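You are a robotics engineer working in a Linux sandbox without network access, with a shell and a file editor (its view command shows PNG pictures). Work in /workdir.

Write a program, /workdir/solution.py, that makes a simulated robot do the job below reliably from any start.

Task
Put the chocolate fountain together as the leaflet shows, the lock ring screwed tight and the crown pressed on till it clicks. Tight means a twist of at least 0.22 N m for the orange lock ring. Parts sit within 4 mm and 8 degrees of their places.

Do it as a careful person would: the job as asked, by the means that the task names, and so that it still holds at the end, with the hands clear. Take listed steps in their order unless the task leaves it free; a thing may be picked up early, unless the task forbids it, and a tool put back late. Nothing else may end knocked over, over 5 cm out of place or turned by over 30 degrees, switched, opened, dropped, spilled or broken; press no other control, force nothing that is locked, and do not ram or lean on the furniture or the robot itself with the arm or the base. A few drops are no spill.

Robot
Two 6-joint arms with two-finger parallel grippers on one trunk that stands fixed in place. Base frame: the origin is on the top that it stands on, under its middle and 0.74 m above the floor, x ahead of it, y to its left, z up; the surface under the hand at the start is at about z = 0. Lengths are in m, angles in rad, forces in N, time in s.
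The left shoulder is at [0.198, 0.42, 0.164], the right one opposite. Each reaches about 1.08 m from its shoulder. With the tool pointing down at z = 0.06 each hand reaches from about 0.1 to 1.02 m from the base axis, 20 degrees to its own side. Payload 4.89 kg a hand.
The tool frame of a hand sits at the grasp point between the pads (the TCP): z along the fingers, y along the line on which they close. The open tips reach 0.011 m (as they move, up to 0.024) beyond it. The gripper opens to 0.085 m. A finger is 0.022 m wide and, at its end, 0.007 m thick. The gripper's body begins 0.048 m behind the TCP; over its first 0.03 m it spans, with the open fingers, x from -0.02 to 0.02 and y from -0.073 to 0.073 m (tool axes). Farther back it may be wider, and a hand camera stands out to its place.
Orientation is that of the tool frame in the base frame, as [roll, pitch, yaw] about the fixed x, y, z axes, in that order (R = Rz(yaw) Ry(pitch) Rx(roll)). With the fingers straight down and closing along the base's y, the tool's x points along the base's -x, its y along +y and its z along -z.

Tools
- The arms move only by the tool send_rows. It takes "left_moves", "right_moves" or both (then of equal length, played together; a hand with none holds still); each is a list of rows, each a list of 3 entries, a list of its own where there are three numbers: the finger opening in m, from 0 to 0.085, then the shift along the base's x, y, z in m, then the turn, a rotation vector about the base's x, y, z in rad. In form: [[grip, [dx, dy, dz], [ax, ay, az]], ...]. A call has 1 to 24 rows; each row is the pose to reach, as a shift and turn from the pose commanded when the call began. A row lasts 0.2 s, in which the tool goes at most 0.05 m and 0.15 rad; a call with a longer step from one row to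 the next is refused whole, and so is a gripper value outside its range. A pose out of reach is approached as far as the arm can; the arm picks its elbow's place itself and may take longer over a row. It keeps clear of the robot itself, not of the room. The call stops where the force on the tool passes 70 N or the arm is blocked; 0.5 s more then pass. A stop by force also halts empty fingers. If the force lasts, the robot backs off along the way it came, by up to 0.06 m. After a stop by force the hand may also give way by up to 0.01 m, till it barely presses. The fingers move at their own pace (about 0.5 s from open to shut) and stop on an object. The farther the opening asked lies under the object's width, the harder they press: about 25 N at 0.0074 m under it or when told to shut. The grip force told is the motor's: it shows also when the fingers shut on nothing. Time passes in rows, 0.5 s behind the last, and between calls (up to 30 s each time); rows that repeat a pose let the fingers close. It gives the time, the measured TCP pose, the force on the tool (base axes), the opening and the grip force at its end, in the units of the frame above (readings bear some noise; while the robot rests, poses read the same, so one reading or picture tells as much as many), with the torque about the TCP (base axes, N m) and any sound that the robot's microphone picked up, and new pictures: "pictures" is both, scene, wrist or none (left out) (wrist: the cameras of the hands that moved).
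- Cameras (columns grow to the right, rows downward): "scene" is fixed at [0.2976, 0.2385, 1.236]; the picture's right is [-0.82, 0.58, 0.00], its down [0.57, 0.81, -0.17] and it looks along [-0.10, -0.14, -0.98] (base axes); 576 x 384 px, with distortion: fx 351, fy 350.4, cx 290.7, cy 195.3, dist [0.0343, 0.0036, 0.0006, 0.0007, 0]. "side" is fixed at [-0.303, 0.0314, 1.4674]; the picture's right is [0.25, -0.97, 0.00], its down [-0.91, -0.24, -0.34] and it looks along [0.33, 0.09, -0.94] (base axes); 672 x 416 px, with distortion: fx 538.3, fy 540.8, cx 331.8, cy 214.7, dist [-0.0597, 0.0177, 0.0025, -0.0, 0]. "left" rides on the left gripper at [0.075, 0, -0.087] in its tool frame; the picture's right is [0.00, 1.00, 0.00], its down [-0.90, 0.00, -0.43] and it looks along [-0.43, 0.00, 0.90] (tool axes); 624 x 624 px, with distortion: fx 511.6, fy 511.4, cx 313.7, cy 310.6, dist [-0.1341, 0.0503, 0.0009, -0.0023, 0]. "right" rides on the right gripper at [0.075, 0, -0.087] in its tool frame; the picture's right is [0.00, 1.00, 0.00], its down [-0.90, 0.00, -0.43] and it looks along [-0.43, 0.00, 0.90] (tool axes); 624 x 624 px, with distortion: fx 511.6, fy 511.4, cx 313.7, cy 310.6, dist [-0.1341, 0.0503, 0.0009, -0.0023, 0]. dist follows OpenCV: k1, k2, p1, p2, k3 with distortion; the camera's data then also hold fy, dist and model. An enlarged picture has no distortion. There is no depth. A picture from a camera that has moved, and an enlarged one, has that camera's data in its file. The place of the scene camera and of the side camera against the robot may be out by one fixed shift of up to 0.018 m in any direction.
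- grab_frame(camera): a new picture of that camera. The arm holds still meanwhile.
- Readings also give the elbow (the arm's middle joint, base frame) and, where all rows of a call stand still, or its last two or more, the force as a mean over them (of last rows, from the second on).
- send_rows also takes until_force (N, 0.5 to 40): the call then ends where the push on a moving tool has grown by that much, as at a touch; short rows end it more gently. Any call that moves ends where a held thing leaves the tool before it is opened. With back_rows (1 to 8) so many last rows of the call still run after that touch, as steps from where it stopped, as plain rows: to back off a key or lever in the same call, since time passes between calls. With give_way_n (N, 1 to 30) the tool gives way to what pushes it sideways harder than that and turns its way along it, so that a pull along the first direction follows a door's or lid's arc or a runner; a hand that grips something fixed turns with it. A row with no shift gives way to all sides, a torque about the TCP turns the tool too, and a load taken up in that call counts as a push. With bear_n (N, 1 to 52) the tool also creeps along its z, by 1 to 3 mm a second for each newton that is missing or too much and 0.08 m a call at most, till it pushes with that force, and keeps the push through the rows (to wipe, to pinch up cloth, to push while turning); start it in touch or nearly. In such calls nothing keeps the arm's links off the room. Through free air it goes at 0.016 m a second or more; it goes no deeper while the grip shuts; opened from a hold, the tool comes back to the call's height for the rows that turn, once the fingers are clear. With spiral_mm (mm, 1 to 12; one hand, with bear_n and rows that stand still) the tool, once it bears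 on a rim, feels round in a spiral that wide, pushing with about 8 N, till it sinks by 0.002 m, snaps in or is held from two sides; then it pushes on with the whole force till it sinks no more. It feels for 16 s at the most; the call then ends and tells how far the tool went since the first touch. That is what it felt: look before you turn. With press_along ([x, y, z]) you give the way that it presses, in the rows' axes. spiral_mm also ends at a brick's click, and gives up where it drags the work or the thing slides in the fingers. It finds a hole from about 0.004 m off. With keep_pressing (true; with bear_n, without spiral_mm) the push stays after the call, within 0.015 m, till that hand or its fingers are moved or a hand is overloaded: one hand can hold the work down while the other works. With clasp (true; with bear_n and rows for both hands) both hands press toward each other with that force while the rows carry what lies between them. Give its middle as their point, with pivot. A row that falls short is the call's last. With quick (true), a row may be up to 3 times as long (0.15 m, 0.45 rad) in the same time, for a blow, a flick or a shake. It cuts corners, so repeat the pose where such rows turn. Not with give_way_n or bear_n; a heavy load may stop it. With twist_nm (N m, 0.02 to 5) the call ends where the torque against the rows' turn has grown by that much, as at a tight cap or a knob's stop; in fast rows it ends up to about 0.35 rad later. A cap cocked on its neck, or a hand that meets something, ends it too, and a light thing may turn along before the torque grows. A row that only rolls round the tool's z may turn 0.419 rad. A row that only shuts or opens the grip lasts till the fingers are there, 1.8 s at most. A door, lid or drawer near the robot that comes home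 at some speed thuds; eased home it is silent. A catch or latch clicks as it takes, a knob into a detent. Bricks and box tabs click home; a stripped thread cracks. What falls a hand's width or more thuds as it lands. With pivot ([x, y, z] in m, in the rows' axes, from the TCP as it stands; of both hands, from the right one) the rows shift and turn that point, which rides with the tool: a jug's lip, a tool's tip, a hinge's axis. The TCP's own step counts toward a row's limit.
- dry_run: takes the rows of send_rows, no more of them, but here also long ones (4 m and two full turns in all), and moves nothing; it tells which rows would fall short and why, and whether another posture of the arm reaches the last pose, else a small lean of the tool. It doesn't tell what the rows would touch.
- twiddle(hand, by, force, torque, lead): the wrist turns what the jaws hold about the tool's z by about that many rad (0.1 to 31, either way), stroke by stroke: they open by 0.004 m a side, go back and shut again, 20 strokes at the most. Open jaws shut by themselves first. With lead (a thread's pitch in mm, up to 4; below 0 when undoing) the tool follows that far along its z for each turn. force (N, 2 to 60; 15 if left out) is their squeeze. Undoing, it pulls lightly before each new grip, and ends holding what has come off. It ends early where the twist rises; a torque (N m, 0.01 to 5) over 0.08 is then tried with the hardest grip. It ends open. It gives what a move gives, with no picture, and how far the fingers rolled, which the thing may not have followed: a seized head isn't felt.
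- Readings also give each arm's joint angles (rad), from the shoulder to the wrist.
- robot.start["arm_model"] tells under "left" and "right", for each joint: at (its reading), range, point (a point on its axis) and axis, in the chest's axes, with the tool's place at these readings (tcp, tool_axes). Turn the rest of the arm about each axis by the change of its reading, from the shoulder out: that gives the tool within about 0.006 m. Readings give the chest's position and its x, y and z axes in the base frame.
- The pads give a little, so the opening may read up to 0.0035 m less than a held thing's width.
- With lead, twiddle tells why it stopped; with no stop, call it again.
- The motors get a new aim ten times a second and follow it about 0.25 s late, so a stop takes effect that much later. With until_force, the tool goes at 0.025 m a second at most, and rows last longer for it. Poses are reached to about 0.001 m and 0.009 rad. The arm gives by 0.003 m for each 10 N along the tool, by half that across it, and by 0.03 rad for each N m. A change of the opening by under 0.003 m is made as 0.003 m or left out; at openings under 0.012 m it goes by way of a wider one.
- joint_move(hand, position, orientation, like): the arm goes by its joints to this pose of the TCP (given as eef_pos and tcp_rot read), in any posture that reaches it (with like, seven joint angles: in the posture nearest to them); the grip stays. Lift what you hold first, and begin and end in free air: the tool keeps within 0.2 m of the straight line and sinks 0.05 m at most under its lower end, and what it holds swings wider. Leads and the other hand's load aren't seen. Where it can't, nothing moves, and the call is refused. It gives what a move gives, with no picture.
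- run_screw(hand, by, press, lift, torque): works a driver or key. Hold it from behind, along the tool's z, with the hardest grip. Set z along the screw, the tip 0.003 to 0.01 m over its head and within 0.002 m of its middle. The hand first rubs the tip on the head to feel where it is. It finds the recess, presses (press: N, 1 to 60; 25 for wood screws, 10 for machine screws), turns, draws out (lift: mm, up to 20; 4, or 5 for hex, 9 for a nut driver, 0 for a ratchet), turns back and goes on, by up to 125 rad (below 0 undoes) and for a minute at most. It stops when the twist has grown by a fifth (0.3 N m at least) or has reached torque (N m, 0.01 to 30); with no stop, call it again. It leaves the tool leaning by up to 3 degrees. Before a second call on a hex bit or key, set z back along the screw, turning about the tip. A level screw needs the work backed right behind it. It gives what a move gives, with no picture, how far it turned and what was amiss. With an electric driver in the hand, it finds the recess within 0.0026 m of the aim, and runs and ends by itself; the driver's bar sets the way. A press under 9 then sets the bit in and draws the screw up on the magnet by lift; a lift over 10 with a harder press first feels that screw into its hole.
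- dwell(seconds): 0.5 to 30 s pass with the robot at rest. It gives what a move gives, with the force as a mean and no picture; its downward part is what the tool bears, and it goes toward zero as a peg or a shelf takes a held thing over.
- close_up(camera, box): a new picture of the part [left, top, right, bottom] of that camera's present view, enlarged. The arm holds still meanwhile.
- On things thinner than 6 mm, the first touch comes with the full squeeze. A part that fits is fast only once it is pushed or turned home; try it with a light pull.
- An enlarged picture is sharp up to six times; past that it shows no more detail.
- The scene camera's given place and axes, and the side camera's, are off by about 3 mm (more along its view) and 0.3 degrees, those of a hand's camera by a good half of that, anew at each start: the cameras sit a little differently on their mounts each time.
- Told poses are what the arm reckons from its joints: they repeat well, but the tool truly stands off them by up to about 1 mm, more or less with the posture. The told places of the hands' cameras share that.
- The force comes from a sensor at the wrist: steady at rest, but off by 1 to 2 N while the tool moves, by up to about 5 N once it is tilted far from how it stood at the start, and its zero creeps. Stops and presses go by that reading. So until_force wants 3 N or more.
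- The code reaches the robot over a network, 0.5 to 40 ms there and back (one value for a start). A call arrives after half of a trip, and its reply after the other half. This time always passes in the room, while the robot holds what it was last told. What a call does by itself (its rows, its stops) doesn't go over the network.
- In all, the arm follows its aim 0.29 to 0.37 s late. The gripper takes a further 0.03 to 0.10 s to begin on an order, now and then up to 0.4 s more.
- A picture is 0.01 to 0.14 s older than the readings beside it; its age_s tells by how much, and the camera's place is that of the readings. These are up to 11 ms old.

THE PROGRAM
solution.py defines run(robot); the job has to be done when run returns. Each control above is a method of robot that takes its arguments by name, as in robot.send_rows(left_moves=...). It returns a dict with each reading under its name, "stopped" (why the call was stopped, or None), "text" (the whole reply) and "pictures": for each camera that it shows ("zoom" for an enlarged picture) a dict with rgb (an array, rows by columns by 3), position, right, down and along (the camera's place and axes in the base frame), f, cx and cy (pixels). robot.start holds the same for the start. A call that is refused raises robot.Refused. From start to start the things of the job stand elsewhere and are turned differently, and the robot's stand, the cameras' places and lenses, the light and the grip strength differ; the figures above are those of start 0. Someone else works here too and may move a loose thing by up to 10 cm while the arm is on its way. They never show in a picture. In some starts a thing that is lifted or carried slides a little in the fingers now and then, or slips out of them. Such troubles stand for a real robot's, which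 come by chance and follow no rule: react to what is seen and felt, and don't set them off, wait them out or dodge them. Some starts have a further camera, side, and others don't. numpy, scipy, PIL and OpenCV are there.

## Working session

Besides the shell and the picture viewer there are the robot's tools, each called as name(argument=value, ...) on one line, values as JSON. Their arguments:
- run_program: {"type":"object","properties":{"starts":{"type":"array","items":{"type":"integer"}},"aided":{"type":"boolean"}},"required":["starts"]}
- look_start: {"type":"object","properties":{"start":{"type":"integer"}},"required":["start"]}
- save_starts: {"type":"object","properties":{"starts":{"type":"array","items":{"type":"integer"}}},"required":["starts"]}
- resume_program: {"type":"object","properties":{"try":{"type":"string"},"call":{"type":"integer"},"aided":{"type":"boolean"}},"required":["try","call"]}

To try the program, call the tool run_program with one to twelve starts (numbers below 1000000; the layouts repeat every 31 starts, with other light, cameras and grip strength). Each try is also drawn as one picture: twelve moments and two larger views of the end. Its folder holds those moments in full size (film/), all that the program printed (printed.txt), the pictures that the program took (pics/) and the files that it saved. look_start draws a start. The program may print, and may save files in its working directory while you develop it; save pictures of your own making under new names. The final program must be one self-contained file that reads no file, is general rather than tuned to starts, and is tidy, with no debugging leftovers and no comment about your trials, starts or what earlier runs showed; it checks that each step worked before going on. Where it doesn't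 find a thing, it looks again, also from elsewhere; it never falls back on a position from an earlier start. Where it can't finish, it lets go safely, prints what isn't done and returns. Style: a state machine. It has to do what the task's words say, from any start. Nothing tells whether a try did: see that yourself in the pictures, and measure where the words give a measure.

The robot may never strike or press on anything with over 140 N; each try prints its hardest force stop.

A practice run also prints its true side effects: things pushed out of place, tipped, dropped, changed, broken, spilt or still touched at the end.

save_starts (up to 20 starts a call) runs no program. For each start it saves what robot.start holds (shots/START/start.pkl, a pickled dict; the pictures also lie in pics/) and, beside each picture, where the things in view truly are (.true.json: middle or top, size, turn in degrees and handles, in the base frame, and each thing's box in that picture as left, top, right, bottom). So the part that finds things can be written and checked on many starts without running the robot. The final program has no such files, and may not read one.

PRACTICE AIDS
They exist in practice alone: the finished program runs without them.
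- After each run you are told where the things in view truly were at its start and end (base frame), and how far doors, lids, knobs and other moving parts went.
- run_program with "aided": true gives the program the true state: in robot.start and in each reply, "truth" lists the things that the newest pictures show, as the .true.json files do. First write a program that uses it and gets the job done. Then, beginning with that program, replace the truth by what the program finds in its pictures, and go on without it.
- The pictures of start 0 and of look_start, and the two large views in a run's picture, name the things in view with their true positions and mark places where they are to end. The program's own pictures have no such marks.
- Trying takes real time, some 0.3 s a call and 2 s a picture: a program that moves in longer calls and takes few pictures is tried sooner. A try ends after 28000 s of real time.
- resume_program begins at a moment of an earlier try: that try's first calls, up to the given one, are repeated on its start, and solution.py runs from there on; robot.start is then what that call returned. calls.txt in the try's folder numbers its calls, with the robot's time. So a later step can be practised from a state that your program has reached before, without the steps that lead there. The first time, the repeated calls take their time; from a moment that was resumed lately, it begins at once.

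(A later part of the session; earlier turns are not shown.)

View /workdir/m.png

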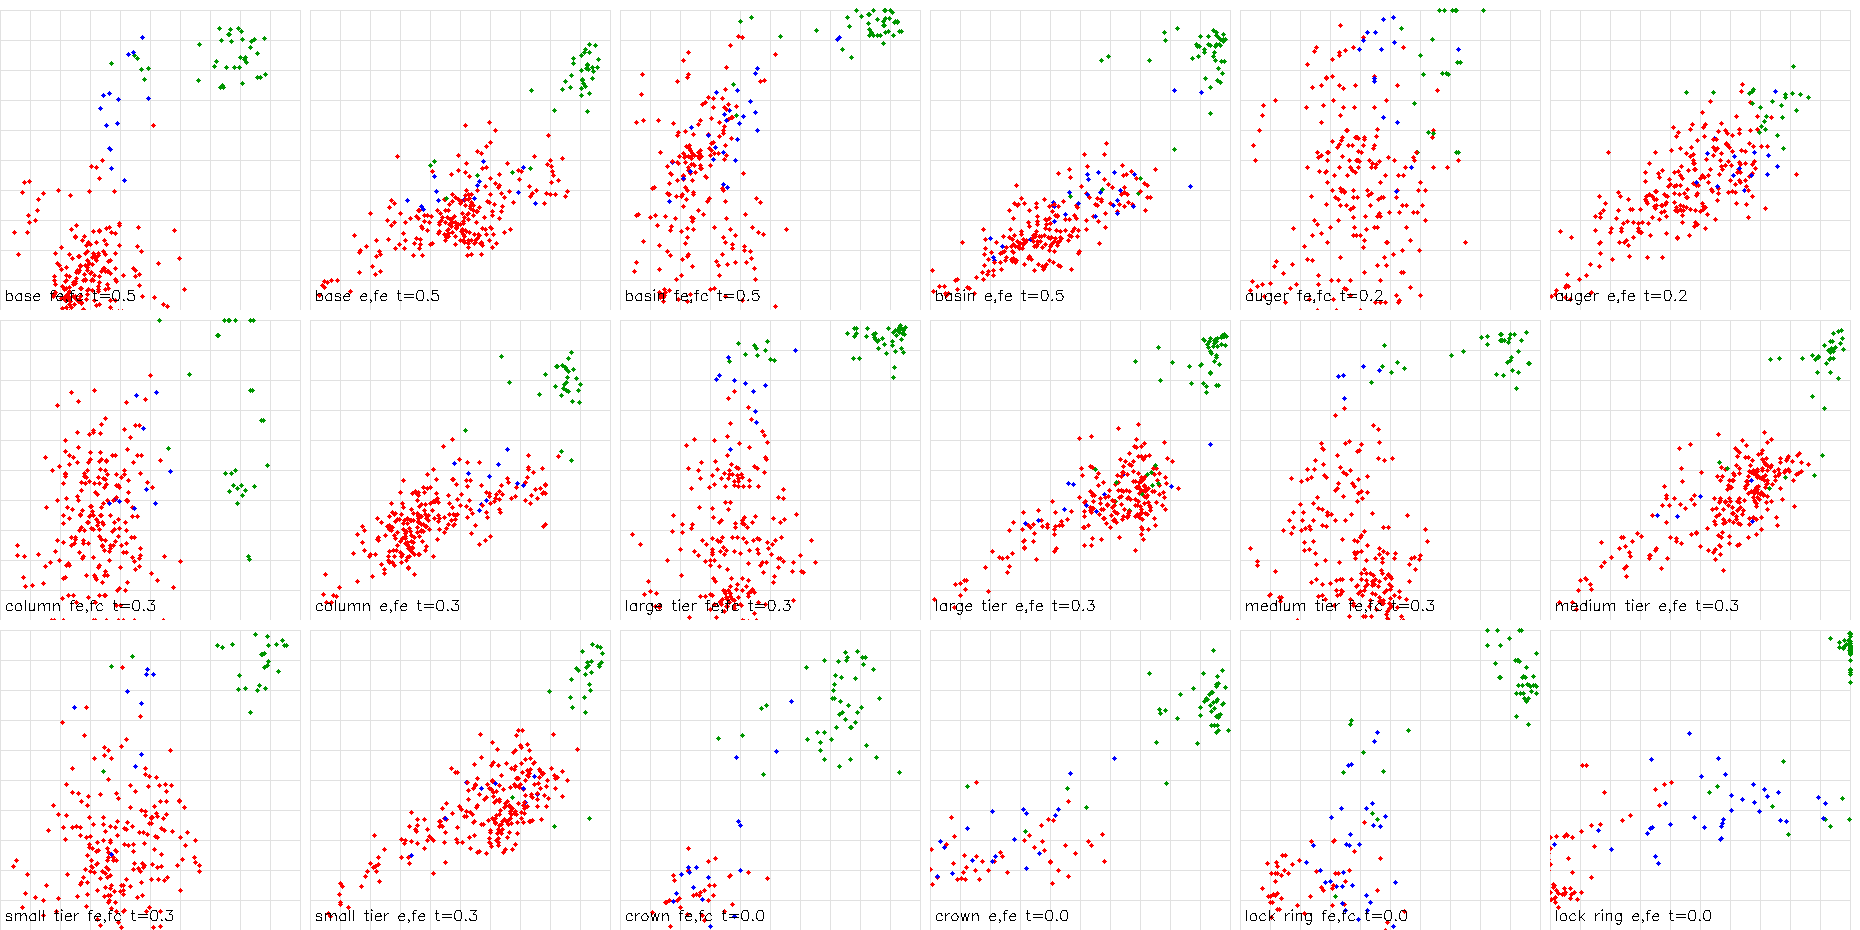

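View /workdir/m2.png

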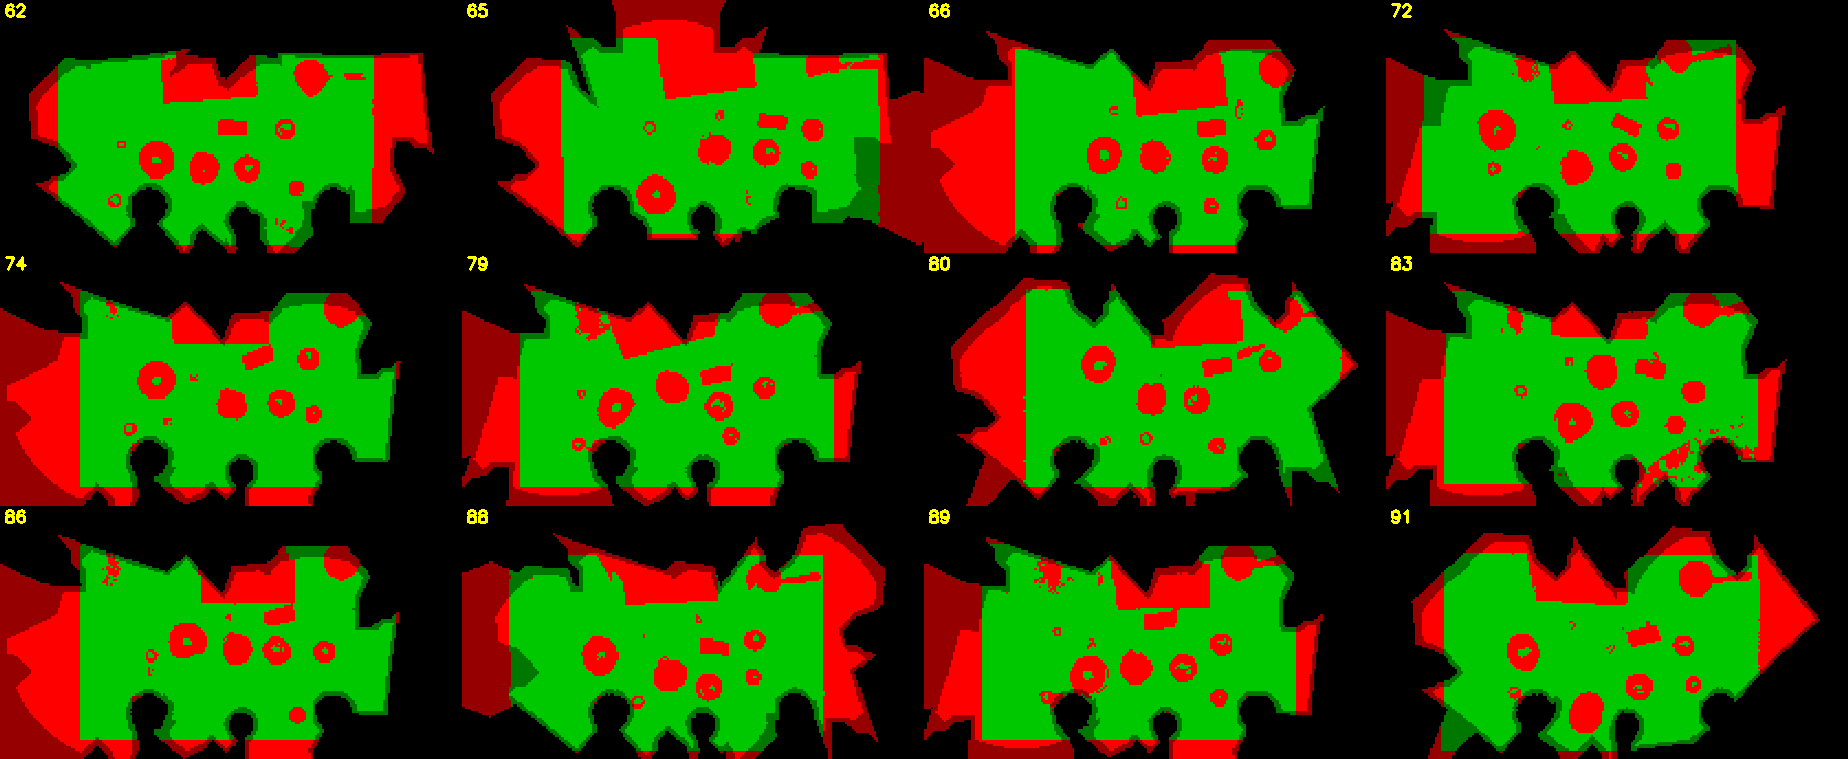

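```bash
cd /workdir && ls && cat build.sh && cat src/00_head.py src/10_parts.py src/15_vision.py
```

```text
__pycache__
allT.pkl
build.sh
data
det.pkl
dev.py
dev_flag.py
dev_log.py
dev_noise.py
dev_survey.py
dev_views.py
edges.py
ex1.py
ex2.py
ex3.py
ex4.py
ex5.py
ex6.py
fake.py
kin0.py
lay0.png
lay1.png
layouts.py
m.png
m2.png
meas.py
mont.py
pics
pr.sh
runs
shots
show_truth.py
solution.py
src
start0
t_bundle.py
t_det.py
t_detplot.py
t_fake.py
t_prof.py
t_reach.py
xlib.py
#!/bin/bash
# build.sh [extra files...] : src/*.py + extras -> solution.py
cd /workdir; cat src/*.py "$@" > solution.py; python3 -m pyflakes solution.py 2>/dev/null; python3 -c "import ast;ast.parse(open('solution.py').read())"; wc -l solution.py
"""Puts the chocolate fountain together as its leaflet shows.

The hand cameras find the parts and measure them by fitting their outlines. A model of both arms and of the
room chooses grips and paths. Force, sound and a further look check each step. The job itself is the state
machine `Assembly` at the end of this file. Lengths are in m and angles in rad, unless marked as mm.
"""
from dataclasses import dataclass, field
from functools import cached_property

import cv2
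import numpy as np
from scipy.spatial.transform import Rotation, Slerp

MM = 0.001
UP = np.array([0.0, 0.0, 1.0])


# ---------------------------------------------------------------------------------------------------- geometry

def length(v):
    return np.linalg.norm(v, axis=-1)


def unit(v):
    return v / np.maximum(length(v), 1e-12)[..., None]


def dot(a, b):
    return np.sum(a * b, axis=-1)


def flat(v):
    """A point or a direction without its height."""
    return np.array([v[0], v[1], 0.0])


def turn(rotvec):
    return Rotation.from_rotvec(rotvec).as_matrix()


def rotvec_of(matrix):
    return Rotation.from_matrix(matrix).as_rotvec()


def circle(count):
    """Unit vectors spread evenly round the z axis."""
    angle = 2 * np.pi * (np.arange(count) + 0.5) / count
    return np.stack([np.cos(angle), np.sin(angle), 0 * angle], axis=1)


def square(reach, pitch):
    """A level grid of points round the origin."""
    steps = np.arange(pitch / 2 - reach, reach, pitch)
    return np.array([(x, y, 0.0) for x in steps for y in steps])


def segment_distance(points, starts, ends):
    """Distances (..., points, segments) from points (..., points, 3) to segments (..., segments, 3)."""
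    run = (ends - starts)[..., None, :, :]
    offset = points[..., :, None, :] - starts[..., None, :, :]
    share = np.clip(dot(offset, run) / (dot(run, run) + 1e-12), 0, 1)
    return length(offset - share[..., None] * run)


@dataclass
class Pose:
    """A place p with axes R (as columns)."""
    p: np.ndarray
    R: np.ndarray = field(default_factory=lambda: np.eye(3))

    @staticmethod
    def along(p, axis):
        """The pose at p whose z lies along the axis."""
        hinge = np.cross(UP, axis)
        angle = np.arctan2(length(hinge), axis[2])
        return Pose(np.array(p, float), turn(angle * (unit(hinge) if length(hinge) > 1e-9 else np.eye(3)[0])))

    @property
    def axis(self):
        return self.R[:, 2]

    @property
    def lean(self):
        return float(np.arccos(np.clip(self.R[2, 2], -1, 1)))

    def outward(self, local):
        return self.p + np.asarray(local) @ self.R.T

    def inward(self, points):
        return (np.asarray(points) - self.p) @ self.R

    def carry(self, local):
        """Where a pose given in this one's axes is."""
        return Pose(self.outward(local.p), self.R @ local.R)

    def relate(self, other):
        """Another pose in this one's axes."""
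        return Pose(self.inward(other.p), self.R.T @ other.R)

    def shifted(self, shift):
        return Pose(self.p + shift, self.R)

    def raised(self, height):
        return self.shifted(height * UP)


def tool_axes(yaw, tilt=0.0):
    """Fingers down, the camera trailing behind the heading. A negative tilt brings it over the fingertips."""
    return turn(yaw * UP) @ turn([0.0, -tilt, 0.0]) @ np.diag([-1.0, 1.0, -1.0])


# --------------------------------------------------------------------------------------------------- the parts

class Solid:
    """A solid of revolution round z. Each profile is a closed, anticlockwise row of (radius, height) in m."""

    GRAIN = 0.2 * MM
    CREASE = np.cos(np.radians(24))

    def __init__(self, profiles):
        self.profiles = profiles
        self.corners = np.vstack(profiles)
        self.runs = np.vstack([np.roll(profile, -1, axis=0) - profile for profile in profiles])
        self.normals = unit(self.runs[:, ::-1] * [1, -1])
        runs_before = np.vstack([profile - np.roll(profile, 1, axis=0) for profile in profiles])
        self.normals_before = unit(runs_before[:, ::-1] * [1, -1])
        self.radius, self.height = self.corners.max(axis=0)
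        self.raster = np.zeros((int(self.height / self.GRAIN) + 4, int(self.radius / self.GRAIN) + 4), np.uint8)
        for profile in profiles:
            cv2.fillPoly(self.raster, [np.round(profile / self.GRAIN + [0, 1]).astype(np.int32)], 1)

    def blocks(self, eye, points):
        """Does the solid lie between the eye and each of the points? All are in the solid's own axes."""
        middle = self.height / 2 * UP
        ball = np.hypot(self.radius, self.height / 2)
        rays = unit(eye - points)
        nearest = dot(middle - points, rays)
        first = np.maximum(nearest - ball, 0.0)
        steps = np.minimum(first[:, None] + np.arange(0, 2 * ball, 0.8 * MM), length(eye - points)[:, None])
        x, y, z = (points[:, [i]] + steps * rays[:, [i]] for i in range(3))
        rows = np.clip(z / self.GRAIN + 1.5, 0, self.raster.shape[0] - 1).astype(int)
        columns = np.minimum(np.hypot(x, y) / self.GRAIN + 0.5, self.raster.shape[1] - 1).astype(int)
        return self.raster[rows, columns].any(axis=1)

    def _round_samples(self, eye, spots, count):
        """Points round the circles through (radius, height) spots: the spots' indices and the outward ways."""
        counts = (count * np.sqrt(spots[:, 0] / 0.02)).astype(int) // 2 * 2
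        facing = turn(np.arctan2(eye[1], eye[0]) * UP)
        return np.repeat(np.arange(len(spots)), counts), np.vstack([circle(n) for n in counts]) @ facing.T

    @staticmethod
    def _in_space(pairs, outward):
        return pairs[:, :1] * outward + pairs[:, 1:] * UP

    def outline(self, eye, count):
        """Points and tangents of the edges that show from the eye, about count of them round a 20 mm circle."""
        index, outward = self._round_samples(eye, self.corners, count)
        points = self._in_space(self.corners[index], outward)
        after, before = (self._in_space(normals[index], outward) for normals in (self.normals, self.normals_before))
        lit = [dot(normal, eye - points) > 0 for normal in (after, before)]
        shows = (lit[0] != lit[1]) | (lit[0] & (dot(after, before) < self.CREASE))
        creases = points[shows], np.cross(UP, outward[shows]), unit(after + before)[shows]

        counts = np.round(length(self.runs) * count / 0.126).astype(int) * (np.abs(self.normals[:, 0]) > 0.3)
        index = np.repeat(np.arange(len(counts)), counts)
        share = np.concatenate([(np.arange(n) + 0.5) / max(n, 1) for n in counts])
        spots = self.corners[index] + share[:, None] * self.runs[index]
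        slope = self.normals[index, 1] / self.normals[index, 0]
        cosine = (spots[:, 0] - slope * (eye[2] - spots[:, 1])) / (length(eye[:2]) + 1e-9)
        grazed = np.tile(np.flatnonzero(np.abs(cosine) < 0.97), 2)
        angle = np.arctan2(eye[1], eye[0]) + np.arccos(cosine[grazed]) * np.repeat([1, -1], len(grazed) // 2)
        outward = np.stack([np.cos(angle), np.sin(angle), 0 * angle], axis=1)
        limbs = [self._in_space(pairs, outward)
                 for pairs in (spots[grazed], unit(self.runs)[index[grazed]], self.normals[index[grazed]])]

        points, tangents, normals = (np.vstack(both) for both in zip(creases, limbs))
        free = ~self.blocks(eye, points + 0.5 * MM * normals)
        return points[free], tangents[free]

    def surface(self, eye):
        """Points on the faces that show from the eye."""
        counts = np.round(length(self.runs) / (5 * MM) + 0.15).astype(int)
        face = np.repeat(np.arange(len(counts)), counts)
        share = np.concatenate([(np.arange(n) + 0.5) / max(n, 1) for n in counts])
        spots = self.corners[face] + share[:, None] * self.runs[face]
        index, outward = self._round_samples(eye, spots, 14)
        points, normals = (self._in_space(pairs[index], outward) for pairs in (spots, self.normals[face]))
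        facing = dot(normals, unit(eye - points)) > 0.35
        return points[facing][~self.blocks(eye, (points + 0.5 * MM * normals)[facing])]


@dataclass(eq=False)
class Part:
    """A part of the fountain. Heights are counted from its own foot, except for seat."""
    name: str
    colour: str
    solid: Solid
    seat: float                 # the height of its foot above the table once it is fitted
    grip_width: float = 0.0
    grip_low: float = 0.0       # the fingertips go down to here


def make_part(name, colour, profile, *sizes):
    """A part from figures in mm."""
    return Part(name, colour, Solid([np.array(profile, float) * MM]), *(size * MM for size in sizes))


def tier_profile(bore, skirt, top):
    """A collar with a domed skirt round it."""
    collar, dome = bore + 4.7, top - 14
    curve = [(collar + (skirt - collar) * share, dome * (1 - share ** 2.7)) for share in np.linspace(1, 0, 9)]
    lining = [(r - 1.5, z - 1.5) for r, z in curve[-2:0:-1]] + [(skirt - 2, 0)]
    return curve + [(collar, top - 0.6), (collar - 0.6, top), (bore, top), (bore, top - 16.5)] + lining


BASE = make_part("base", "dark", [
    (0, 0), (74.8, 0), (71.8, 49.8), (20, 55), (20, 90.8), (18.9, 92), (17.3, 92), (16.4, 91), (16.4, 72), (5.4, 72),
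    (5.4, 58), (0, 58)], 0)
BASIN = make_part("basin", "steel", [
    (21, 0), (76, 0), (85, 31.1), (82.8, 31.1), (76.6, 6.2), (24, 2), (24, 22), (20.4, 22)], 55, 48, 8)
RING = make_part("lock ring", "orange", [(20.4, 0), (26.5, 0), (26.5, 14), (20.4, 14)], 77, 53.7, 2.5)
AUGER = make_part("auger", "white", [
    (0, 0), (4, 0), (4, 24), (7.3, 26), (7.3, 129), (5, 131), (5, 151), (0, 151)], 58, 10, 133)
COLUMN = make_part("column", "steel", [
    (8.5, 0), (15.8, 0), (16, 20), (21, 20), (21, 48), (18, 51), (18, 80), (15, 83), (15, 108), (12, 111), (12, 132),
    (10.8, 132.3), (10, 142), (8.5, 142)], 72, 23.5, 112)
LARGE_TIER = make_part("large tier", "steel", tier_profile(18.3, 65.8, 36), 102, 45.6, 24)
MEDIUM_TIER = make_part("medium tier", "steel", tier_profile(15.3, 52.9, 33), 138, 39.6, 21)
SMALL_TIER = make_part("small tier", "steel", tier_profile(12.3, 40.8, 30), 169, 33.6, 18)
CROWN = make_part("crown", "purple", [
    (11, 0), (15.9, 0), (15.6, 11), (20.4, 24), (18.4, 24), (12.6, 12), (10.9, 8)], 204, 41.3, 3)

LEAFLET_ORDER = [BASE, BASIN, RING, AUGER, COLUMN, LARGE_TIER, MEDIUM_TIER, SMALL_TIER, CROWN]


def stacked(parts):
    """The solid that parts make when they sit in their places."""
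    return Solid([profile + [0, part.seat] for part in parts for profile in part.solid.profiles])


# ------------------------------------------------------------------------------------------------------ seeing

class Lens:
    def __init__(self, picture):
        self.focal = np.array([picture["f"], picture.get("fy", picture["f"])])
        self.centre = np.array([picture["cx"], picture["cy"]])
        self.distortion = np.array(picture.get("dist", np.zeros(5)), float)
        self.shape = picture["rgb"].shape[:2]

    def project(self, points):
        """The pixels (column, row) of points in the camera's axes."""
        x, y = np.moveaxis(np.clip(points[..., :2] / np.maximum(points[..., 2:], 1e-6), -1.3, 1.3), -1, 0)
        k1, k2, p1, p2, k3 = self.distortion
        r2 = x * x + y * y
        stretch = 1 + r2 * (k1 + r2 * (k2 + r2 * k3))
        bent = [x * stretch + 2 * p1 * x * y + p2 * (r2 + 2 * x * x), y * stretch + 2 * p2 * x * y + p1 * (r2 + 2 * y * y)]
        return np.stack(bent, axis=-1) * self.focal + self.centre

    def rays(self, pixels):
        """Directions, in the camera's axes, that these pixels look along."""
        rays = np.ones((len(pixels), 3))
        rays[:, :2] = 0
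        for _ in range(8):
            rays[:, :2] += (pixels - self.project(rays)) / self.focal
        return unit(rays)


def nearest(pixels, shape):
    """The rows and columns of the nearest pixels; beyond the picture's border, those at the border."""
    return tuple(np.clip(pixels[..., 1 - i] + 0.5, 0, shape[i] - 1).astype(int) for i in (0, 1))


def pick(image, pixels):
    return image[nearest(pixels, image.shape)]


def colour_masks(rgb):
    """Which pixels have which colour. The green table serves as the reference for the camera's tint."""
    light = np.log(cv2.GaussianBlur(rgb.astype(np.float32), (0, 0), 1.2) + 6)
    red, blue = light[..., 0] - light[..., 1], light[..., 2] - light[..., 1]
    table = (red < -0.11) & (blue < 0.02) & (blue > red - 0.02)
    level = light[..., 1] - (np.median(light[table][:, 1]) if table.sum() > 500 else 4.5)
    orange = (red > 0.55) & (blue < -0.3)
    purple = (blue > 0.3) & (red > -0.1)
    plain = ~(table | orange | purple)
    return {"table": table & (level > -1.0), "orange": orange, "purple": purple, "dark": plain & (level < -0.1),
            "steel": plain & (level > -0.45), "white": plain & (level > -0.1) & (red < 0.3) & (blue > -0.36)}


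@dataclass
class Match:
    """Where a solid was seen, and which share of its edges and of its faces looked as they should."""
    pose: Pose
    edges: float = 0.0
    colour: float = 0.0
    doubt: float = np.inf       # how far its place may be off

    @property
    def merit(self):
        return self.edges + 0.5 * self.colour


class View:
    """A picture, the pose of its camera, and the mask of those pixels that the robot does not hide."""

    WAYS = 8
    EDGE = 0.03

    def __init__(self, lens, camera, rgb, clear):
        self.lens, self.camera, self.clear = lens, camera, clear
        self.colours = colour_masks(rgb)
        self.light = cv2.GaussianBlur(np.log(rgb.astype(np.float32) + 20), (0, 0), 0.8)

    def project(self, points):
        return self.lens.project(self.camera.inward(points))

    def pixel_size(self, point):
        return length(point - self.camera.p) / self.lens.focal[0]

    @cached_property
    def edge_maps(self):
        """For each way that an edge may face: near 1 close to such an edge, near 0 on plain or busy ground."""
        by_column, by_row = (cv2.Sobel(self.light, cv2.CV_32F, *order, scale=1 / 8) for order in ((1, 0), (0, 1)))
        angles = np.pi * np.arange(self.WAYS, dtype=np.float32) / self.WAYS
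        slopes = np.array([length(by_column * np.cos(a) + by_row * np.sin(a)) for a in angles])
        edges = np.clip((slopes - 1.6 * np.roll(slopes, self.WAYS // 2, axis=0) - 0.01) / (1.5 * self.EDGE), 0, 1)
        spread = np.array([cv2.dilate(edge, np.ones((3, 3))) for edge in edges])
        return (spread - 0.6 * np.roll(spread, self.WAYS // 2, axis=0)) * self.clear

    def _outline(self, solid, pose, spacing):
        """Edge points, some pixels apart, and the ways across them in the picture."""
        count = np.clip(0.126 / (spacing * self.pixel_size(pose.p)), 16, 480 / spacing)
        points, tangents = solid.outline(pose.inward(self.camera.p), count)
        points = pose.outward(points)
        along = unit(self.project(points + 0.2 * MM * tangents @ pose.R.T) - self.project(points))
        return points, along[:, ::-1] * [-1, 1]

    def search(self, solid, colour, pose, shifts):
        """The best match of the solid at this pose, moved by one of the shifts."""
        points, across = self._outline(solid, pose, 10)
        ways = np.round(np.arctan2(across[:, 1], across[:, 0]) * self.WAYS / np.pi).astype(int) % self.WAYS
        pixels = self.project(points + shifts[:, None])
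        rows, columns = nearest(pixels, self.clear.shape)
        edges = self._share(self.edge_maps[ways, rows, columns], self.clear[rows, columns])
        best = np.argsort(-edges)[:12]
        colours = self._colour_contrast(solid, colour, pose, points, shifts[best])
        choice = np.argmax(edges[best] + 0.5 * colours)
        return Match(pose.shifted(shifts[best[choice]]), edges[best[choice]], colours[choice])

    @staticmethod
    def _share(good, shown):
        """The good share of what shows. It counts for less where little shows."""
        return (good * shown).sum(axis=-1) / np.maximum(shown.sum(axis=-1), 0.35 * shown.shape[-1] + 1)

    def _colour_contrast(self, solid, colour, pose, outline, shifts):
        """The share of the solid's faces that has the colour, less the share of its surroundings that has it."""
        faces = self.project(pose.outward(solid.surface(pose.inward(self.camera.p))) + shifts[:, None])
        hull = cv2.convexHull(self.project(outline).astype(np.float32))[:, 0]
        hull = np.vstack([hull, hull[:1]])
        gone = np.r_[0, np.cumsum(length(np.diff(hull, axis=0)))]
        rim = np.column_stack([np.interp(np.arange(40) * gone[-1] / 40, gone, side) for side in hull.T])
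        rim += 6 * unit(np.roll(rim, -1, axis=0) - np.roll(rim, 1, axis=0))[:, ::-1] * [1, -1]
        around = rim + (self.project(pose.p + shifts) - self.project(pose.p))[:, None]
        inside, outside = (self._share(pick(self.colours[colour], pixels), pick(self.clear, pixels))
                           for pixels in (faces, around))
        return inside - outside

    def _edge_offsets(self, pixels, across, reach):
        """How far the nearest clear edge lies from each pixel, and how clear it is (0 to 1)."""
        steps = np.arange(-reach - 1, reach + 1.1, 0.5)
        lines = (pixels[:, None] + steps[:, None] * across[:, None]).astype(np.float32)
        light = cv2.remap(self.light, lines, None, cv2.INTER_LINEAR, borderMode=cv2.BORDER_REPLICATE)
        slope = length(light[:, 2:] - light[:, :-2])
        before, here, after = slope[:, :-2], slope[:, 1:-1], slope[:, 2:]
        merit = np.sqrt(here) * ((here >= before) & (here > after)) * np.exp(-(steps[2:-2] / reach) ** 2)
        best = np.arange(len(pixels)), merit.argmax(axis=1)
        vertex = 0.25 * (after - before)[best] / np.maximum((2 * here - before - after)[best], 1e-6)
        strength = np.clip(here[best] / self.EDGE - 0.6, 0, 1) * (merit[best] > 0)
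        return steps[2:-2][best[1]] + np.clip(vertex, -0.25, 0.25), strength

    def fit(self, solid, colour, pose, shifts, turns=()):
        """Lay the solid's outline on the picture's edges.

        The solid is free to move along the shifts and to turn about its top by the turns. The length of each of
        these vectors tells how much is to be expected.
        """
        shifts, turns = np.reshape(shifts, (-1, 3)), np.reshape(turns, (-1, 3))
        gone = np.zeros(len(shifts) + len(turns))
        for reach in (5, 4, 3, 2, 2, 2):
            points, across = self._outline(solid, pose, 4)
            pixels = self.project(points)
            shown = pick(self.clear, pixels)
            if shown.sum() < 20:
                return Match(pose)
            offsets, strength = self._edge_offsets(pixels, across, reach)
            top = pose.outward(solid.height * UP)
            motions = [shift + 0 * points for shift in shifts] + [np.cross(axis, points - top) for axis in turns]
            effects = np.stack([dot(self.project(points + 0.01 * m) - pixels, across) * 100 for m in motions], axis=1)
            step = 0 * gone
            for _ in range(4):
                misses = offsets - effects @ step
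                weights = 0.3 * shown * strength / (1 + (misses / (0.3 * reach)) ** 2)
                firmness = effects.T @ (weights[:, None] * effects) + np.eye(len(gone))
                step = np.linalg.solve(firmness, effects.T @ (weights * offsets) - gone)
            gone += step
            spin = turn(step[len(shifts):] @ turns)
            pose = Pose(top + spin @ (pose.p - top) + step[:len(shifts)] @ shifts, spin @ pose.R)
        spread = shifts.T @ np.linalg.inv(firmness)[:len(shifts), :len(shifts)] @ shifts
        return Match(pose, self._share(strength * (np.abs(misses) < 1), shown),
                     self._colour_contrast(solid, colour, pose, points, np.zeros((1, 3)))[0], np.sqrt(np.trace(spread)))

    def scan(self, part, rest, cells):
        """Matches, the best first, of a part that rests on one of the table's cells as it does at the origin."""
        mark = rest.outward(0.8 * part.solid.height * UP)
        reach = int(0.7 * min(part.solid.radius, 0.03) / self.pixel_size(cells.mean(axis=0) + mark)) + 5
        coloured = cv2.blur((self.colours[part.colour] & self.clear).astype(np.float32), (2 * reach + 1,) * 2) > 0.1
        cells = cells[pick(coloured & self.clear, self.project(cells + mark))]
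        tiles = np.round(cells / 0.06)
        matches = []
        for tile in np.unique(tiles, axis=0):
            inside = cells[np.all(tiles == tile, axis=1)]
            middle = inside.mean(axis=0)
            shifts = (inside[:, None] - middle + square(0.005, 0.0025)).reshape(-1, 3)
            matches.append(self.search(part.solid, part.colour, rest.shifted(middle), shifts))
        return sorted(matches, key=lambda match: -match.merit)
```

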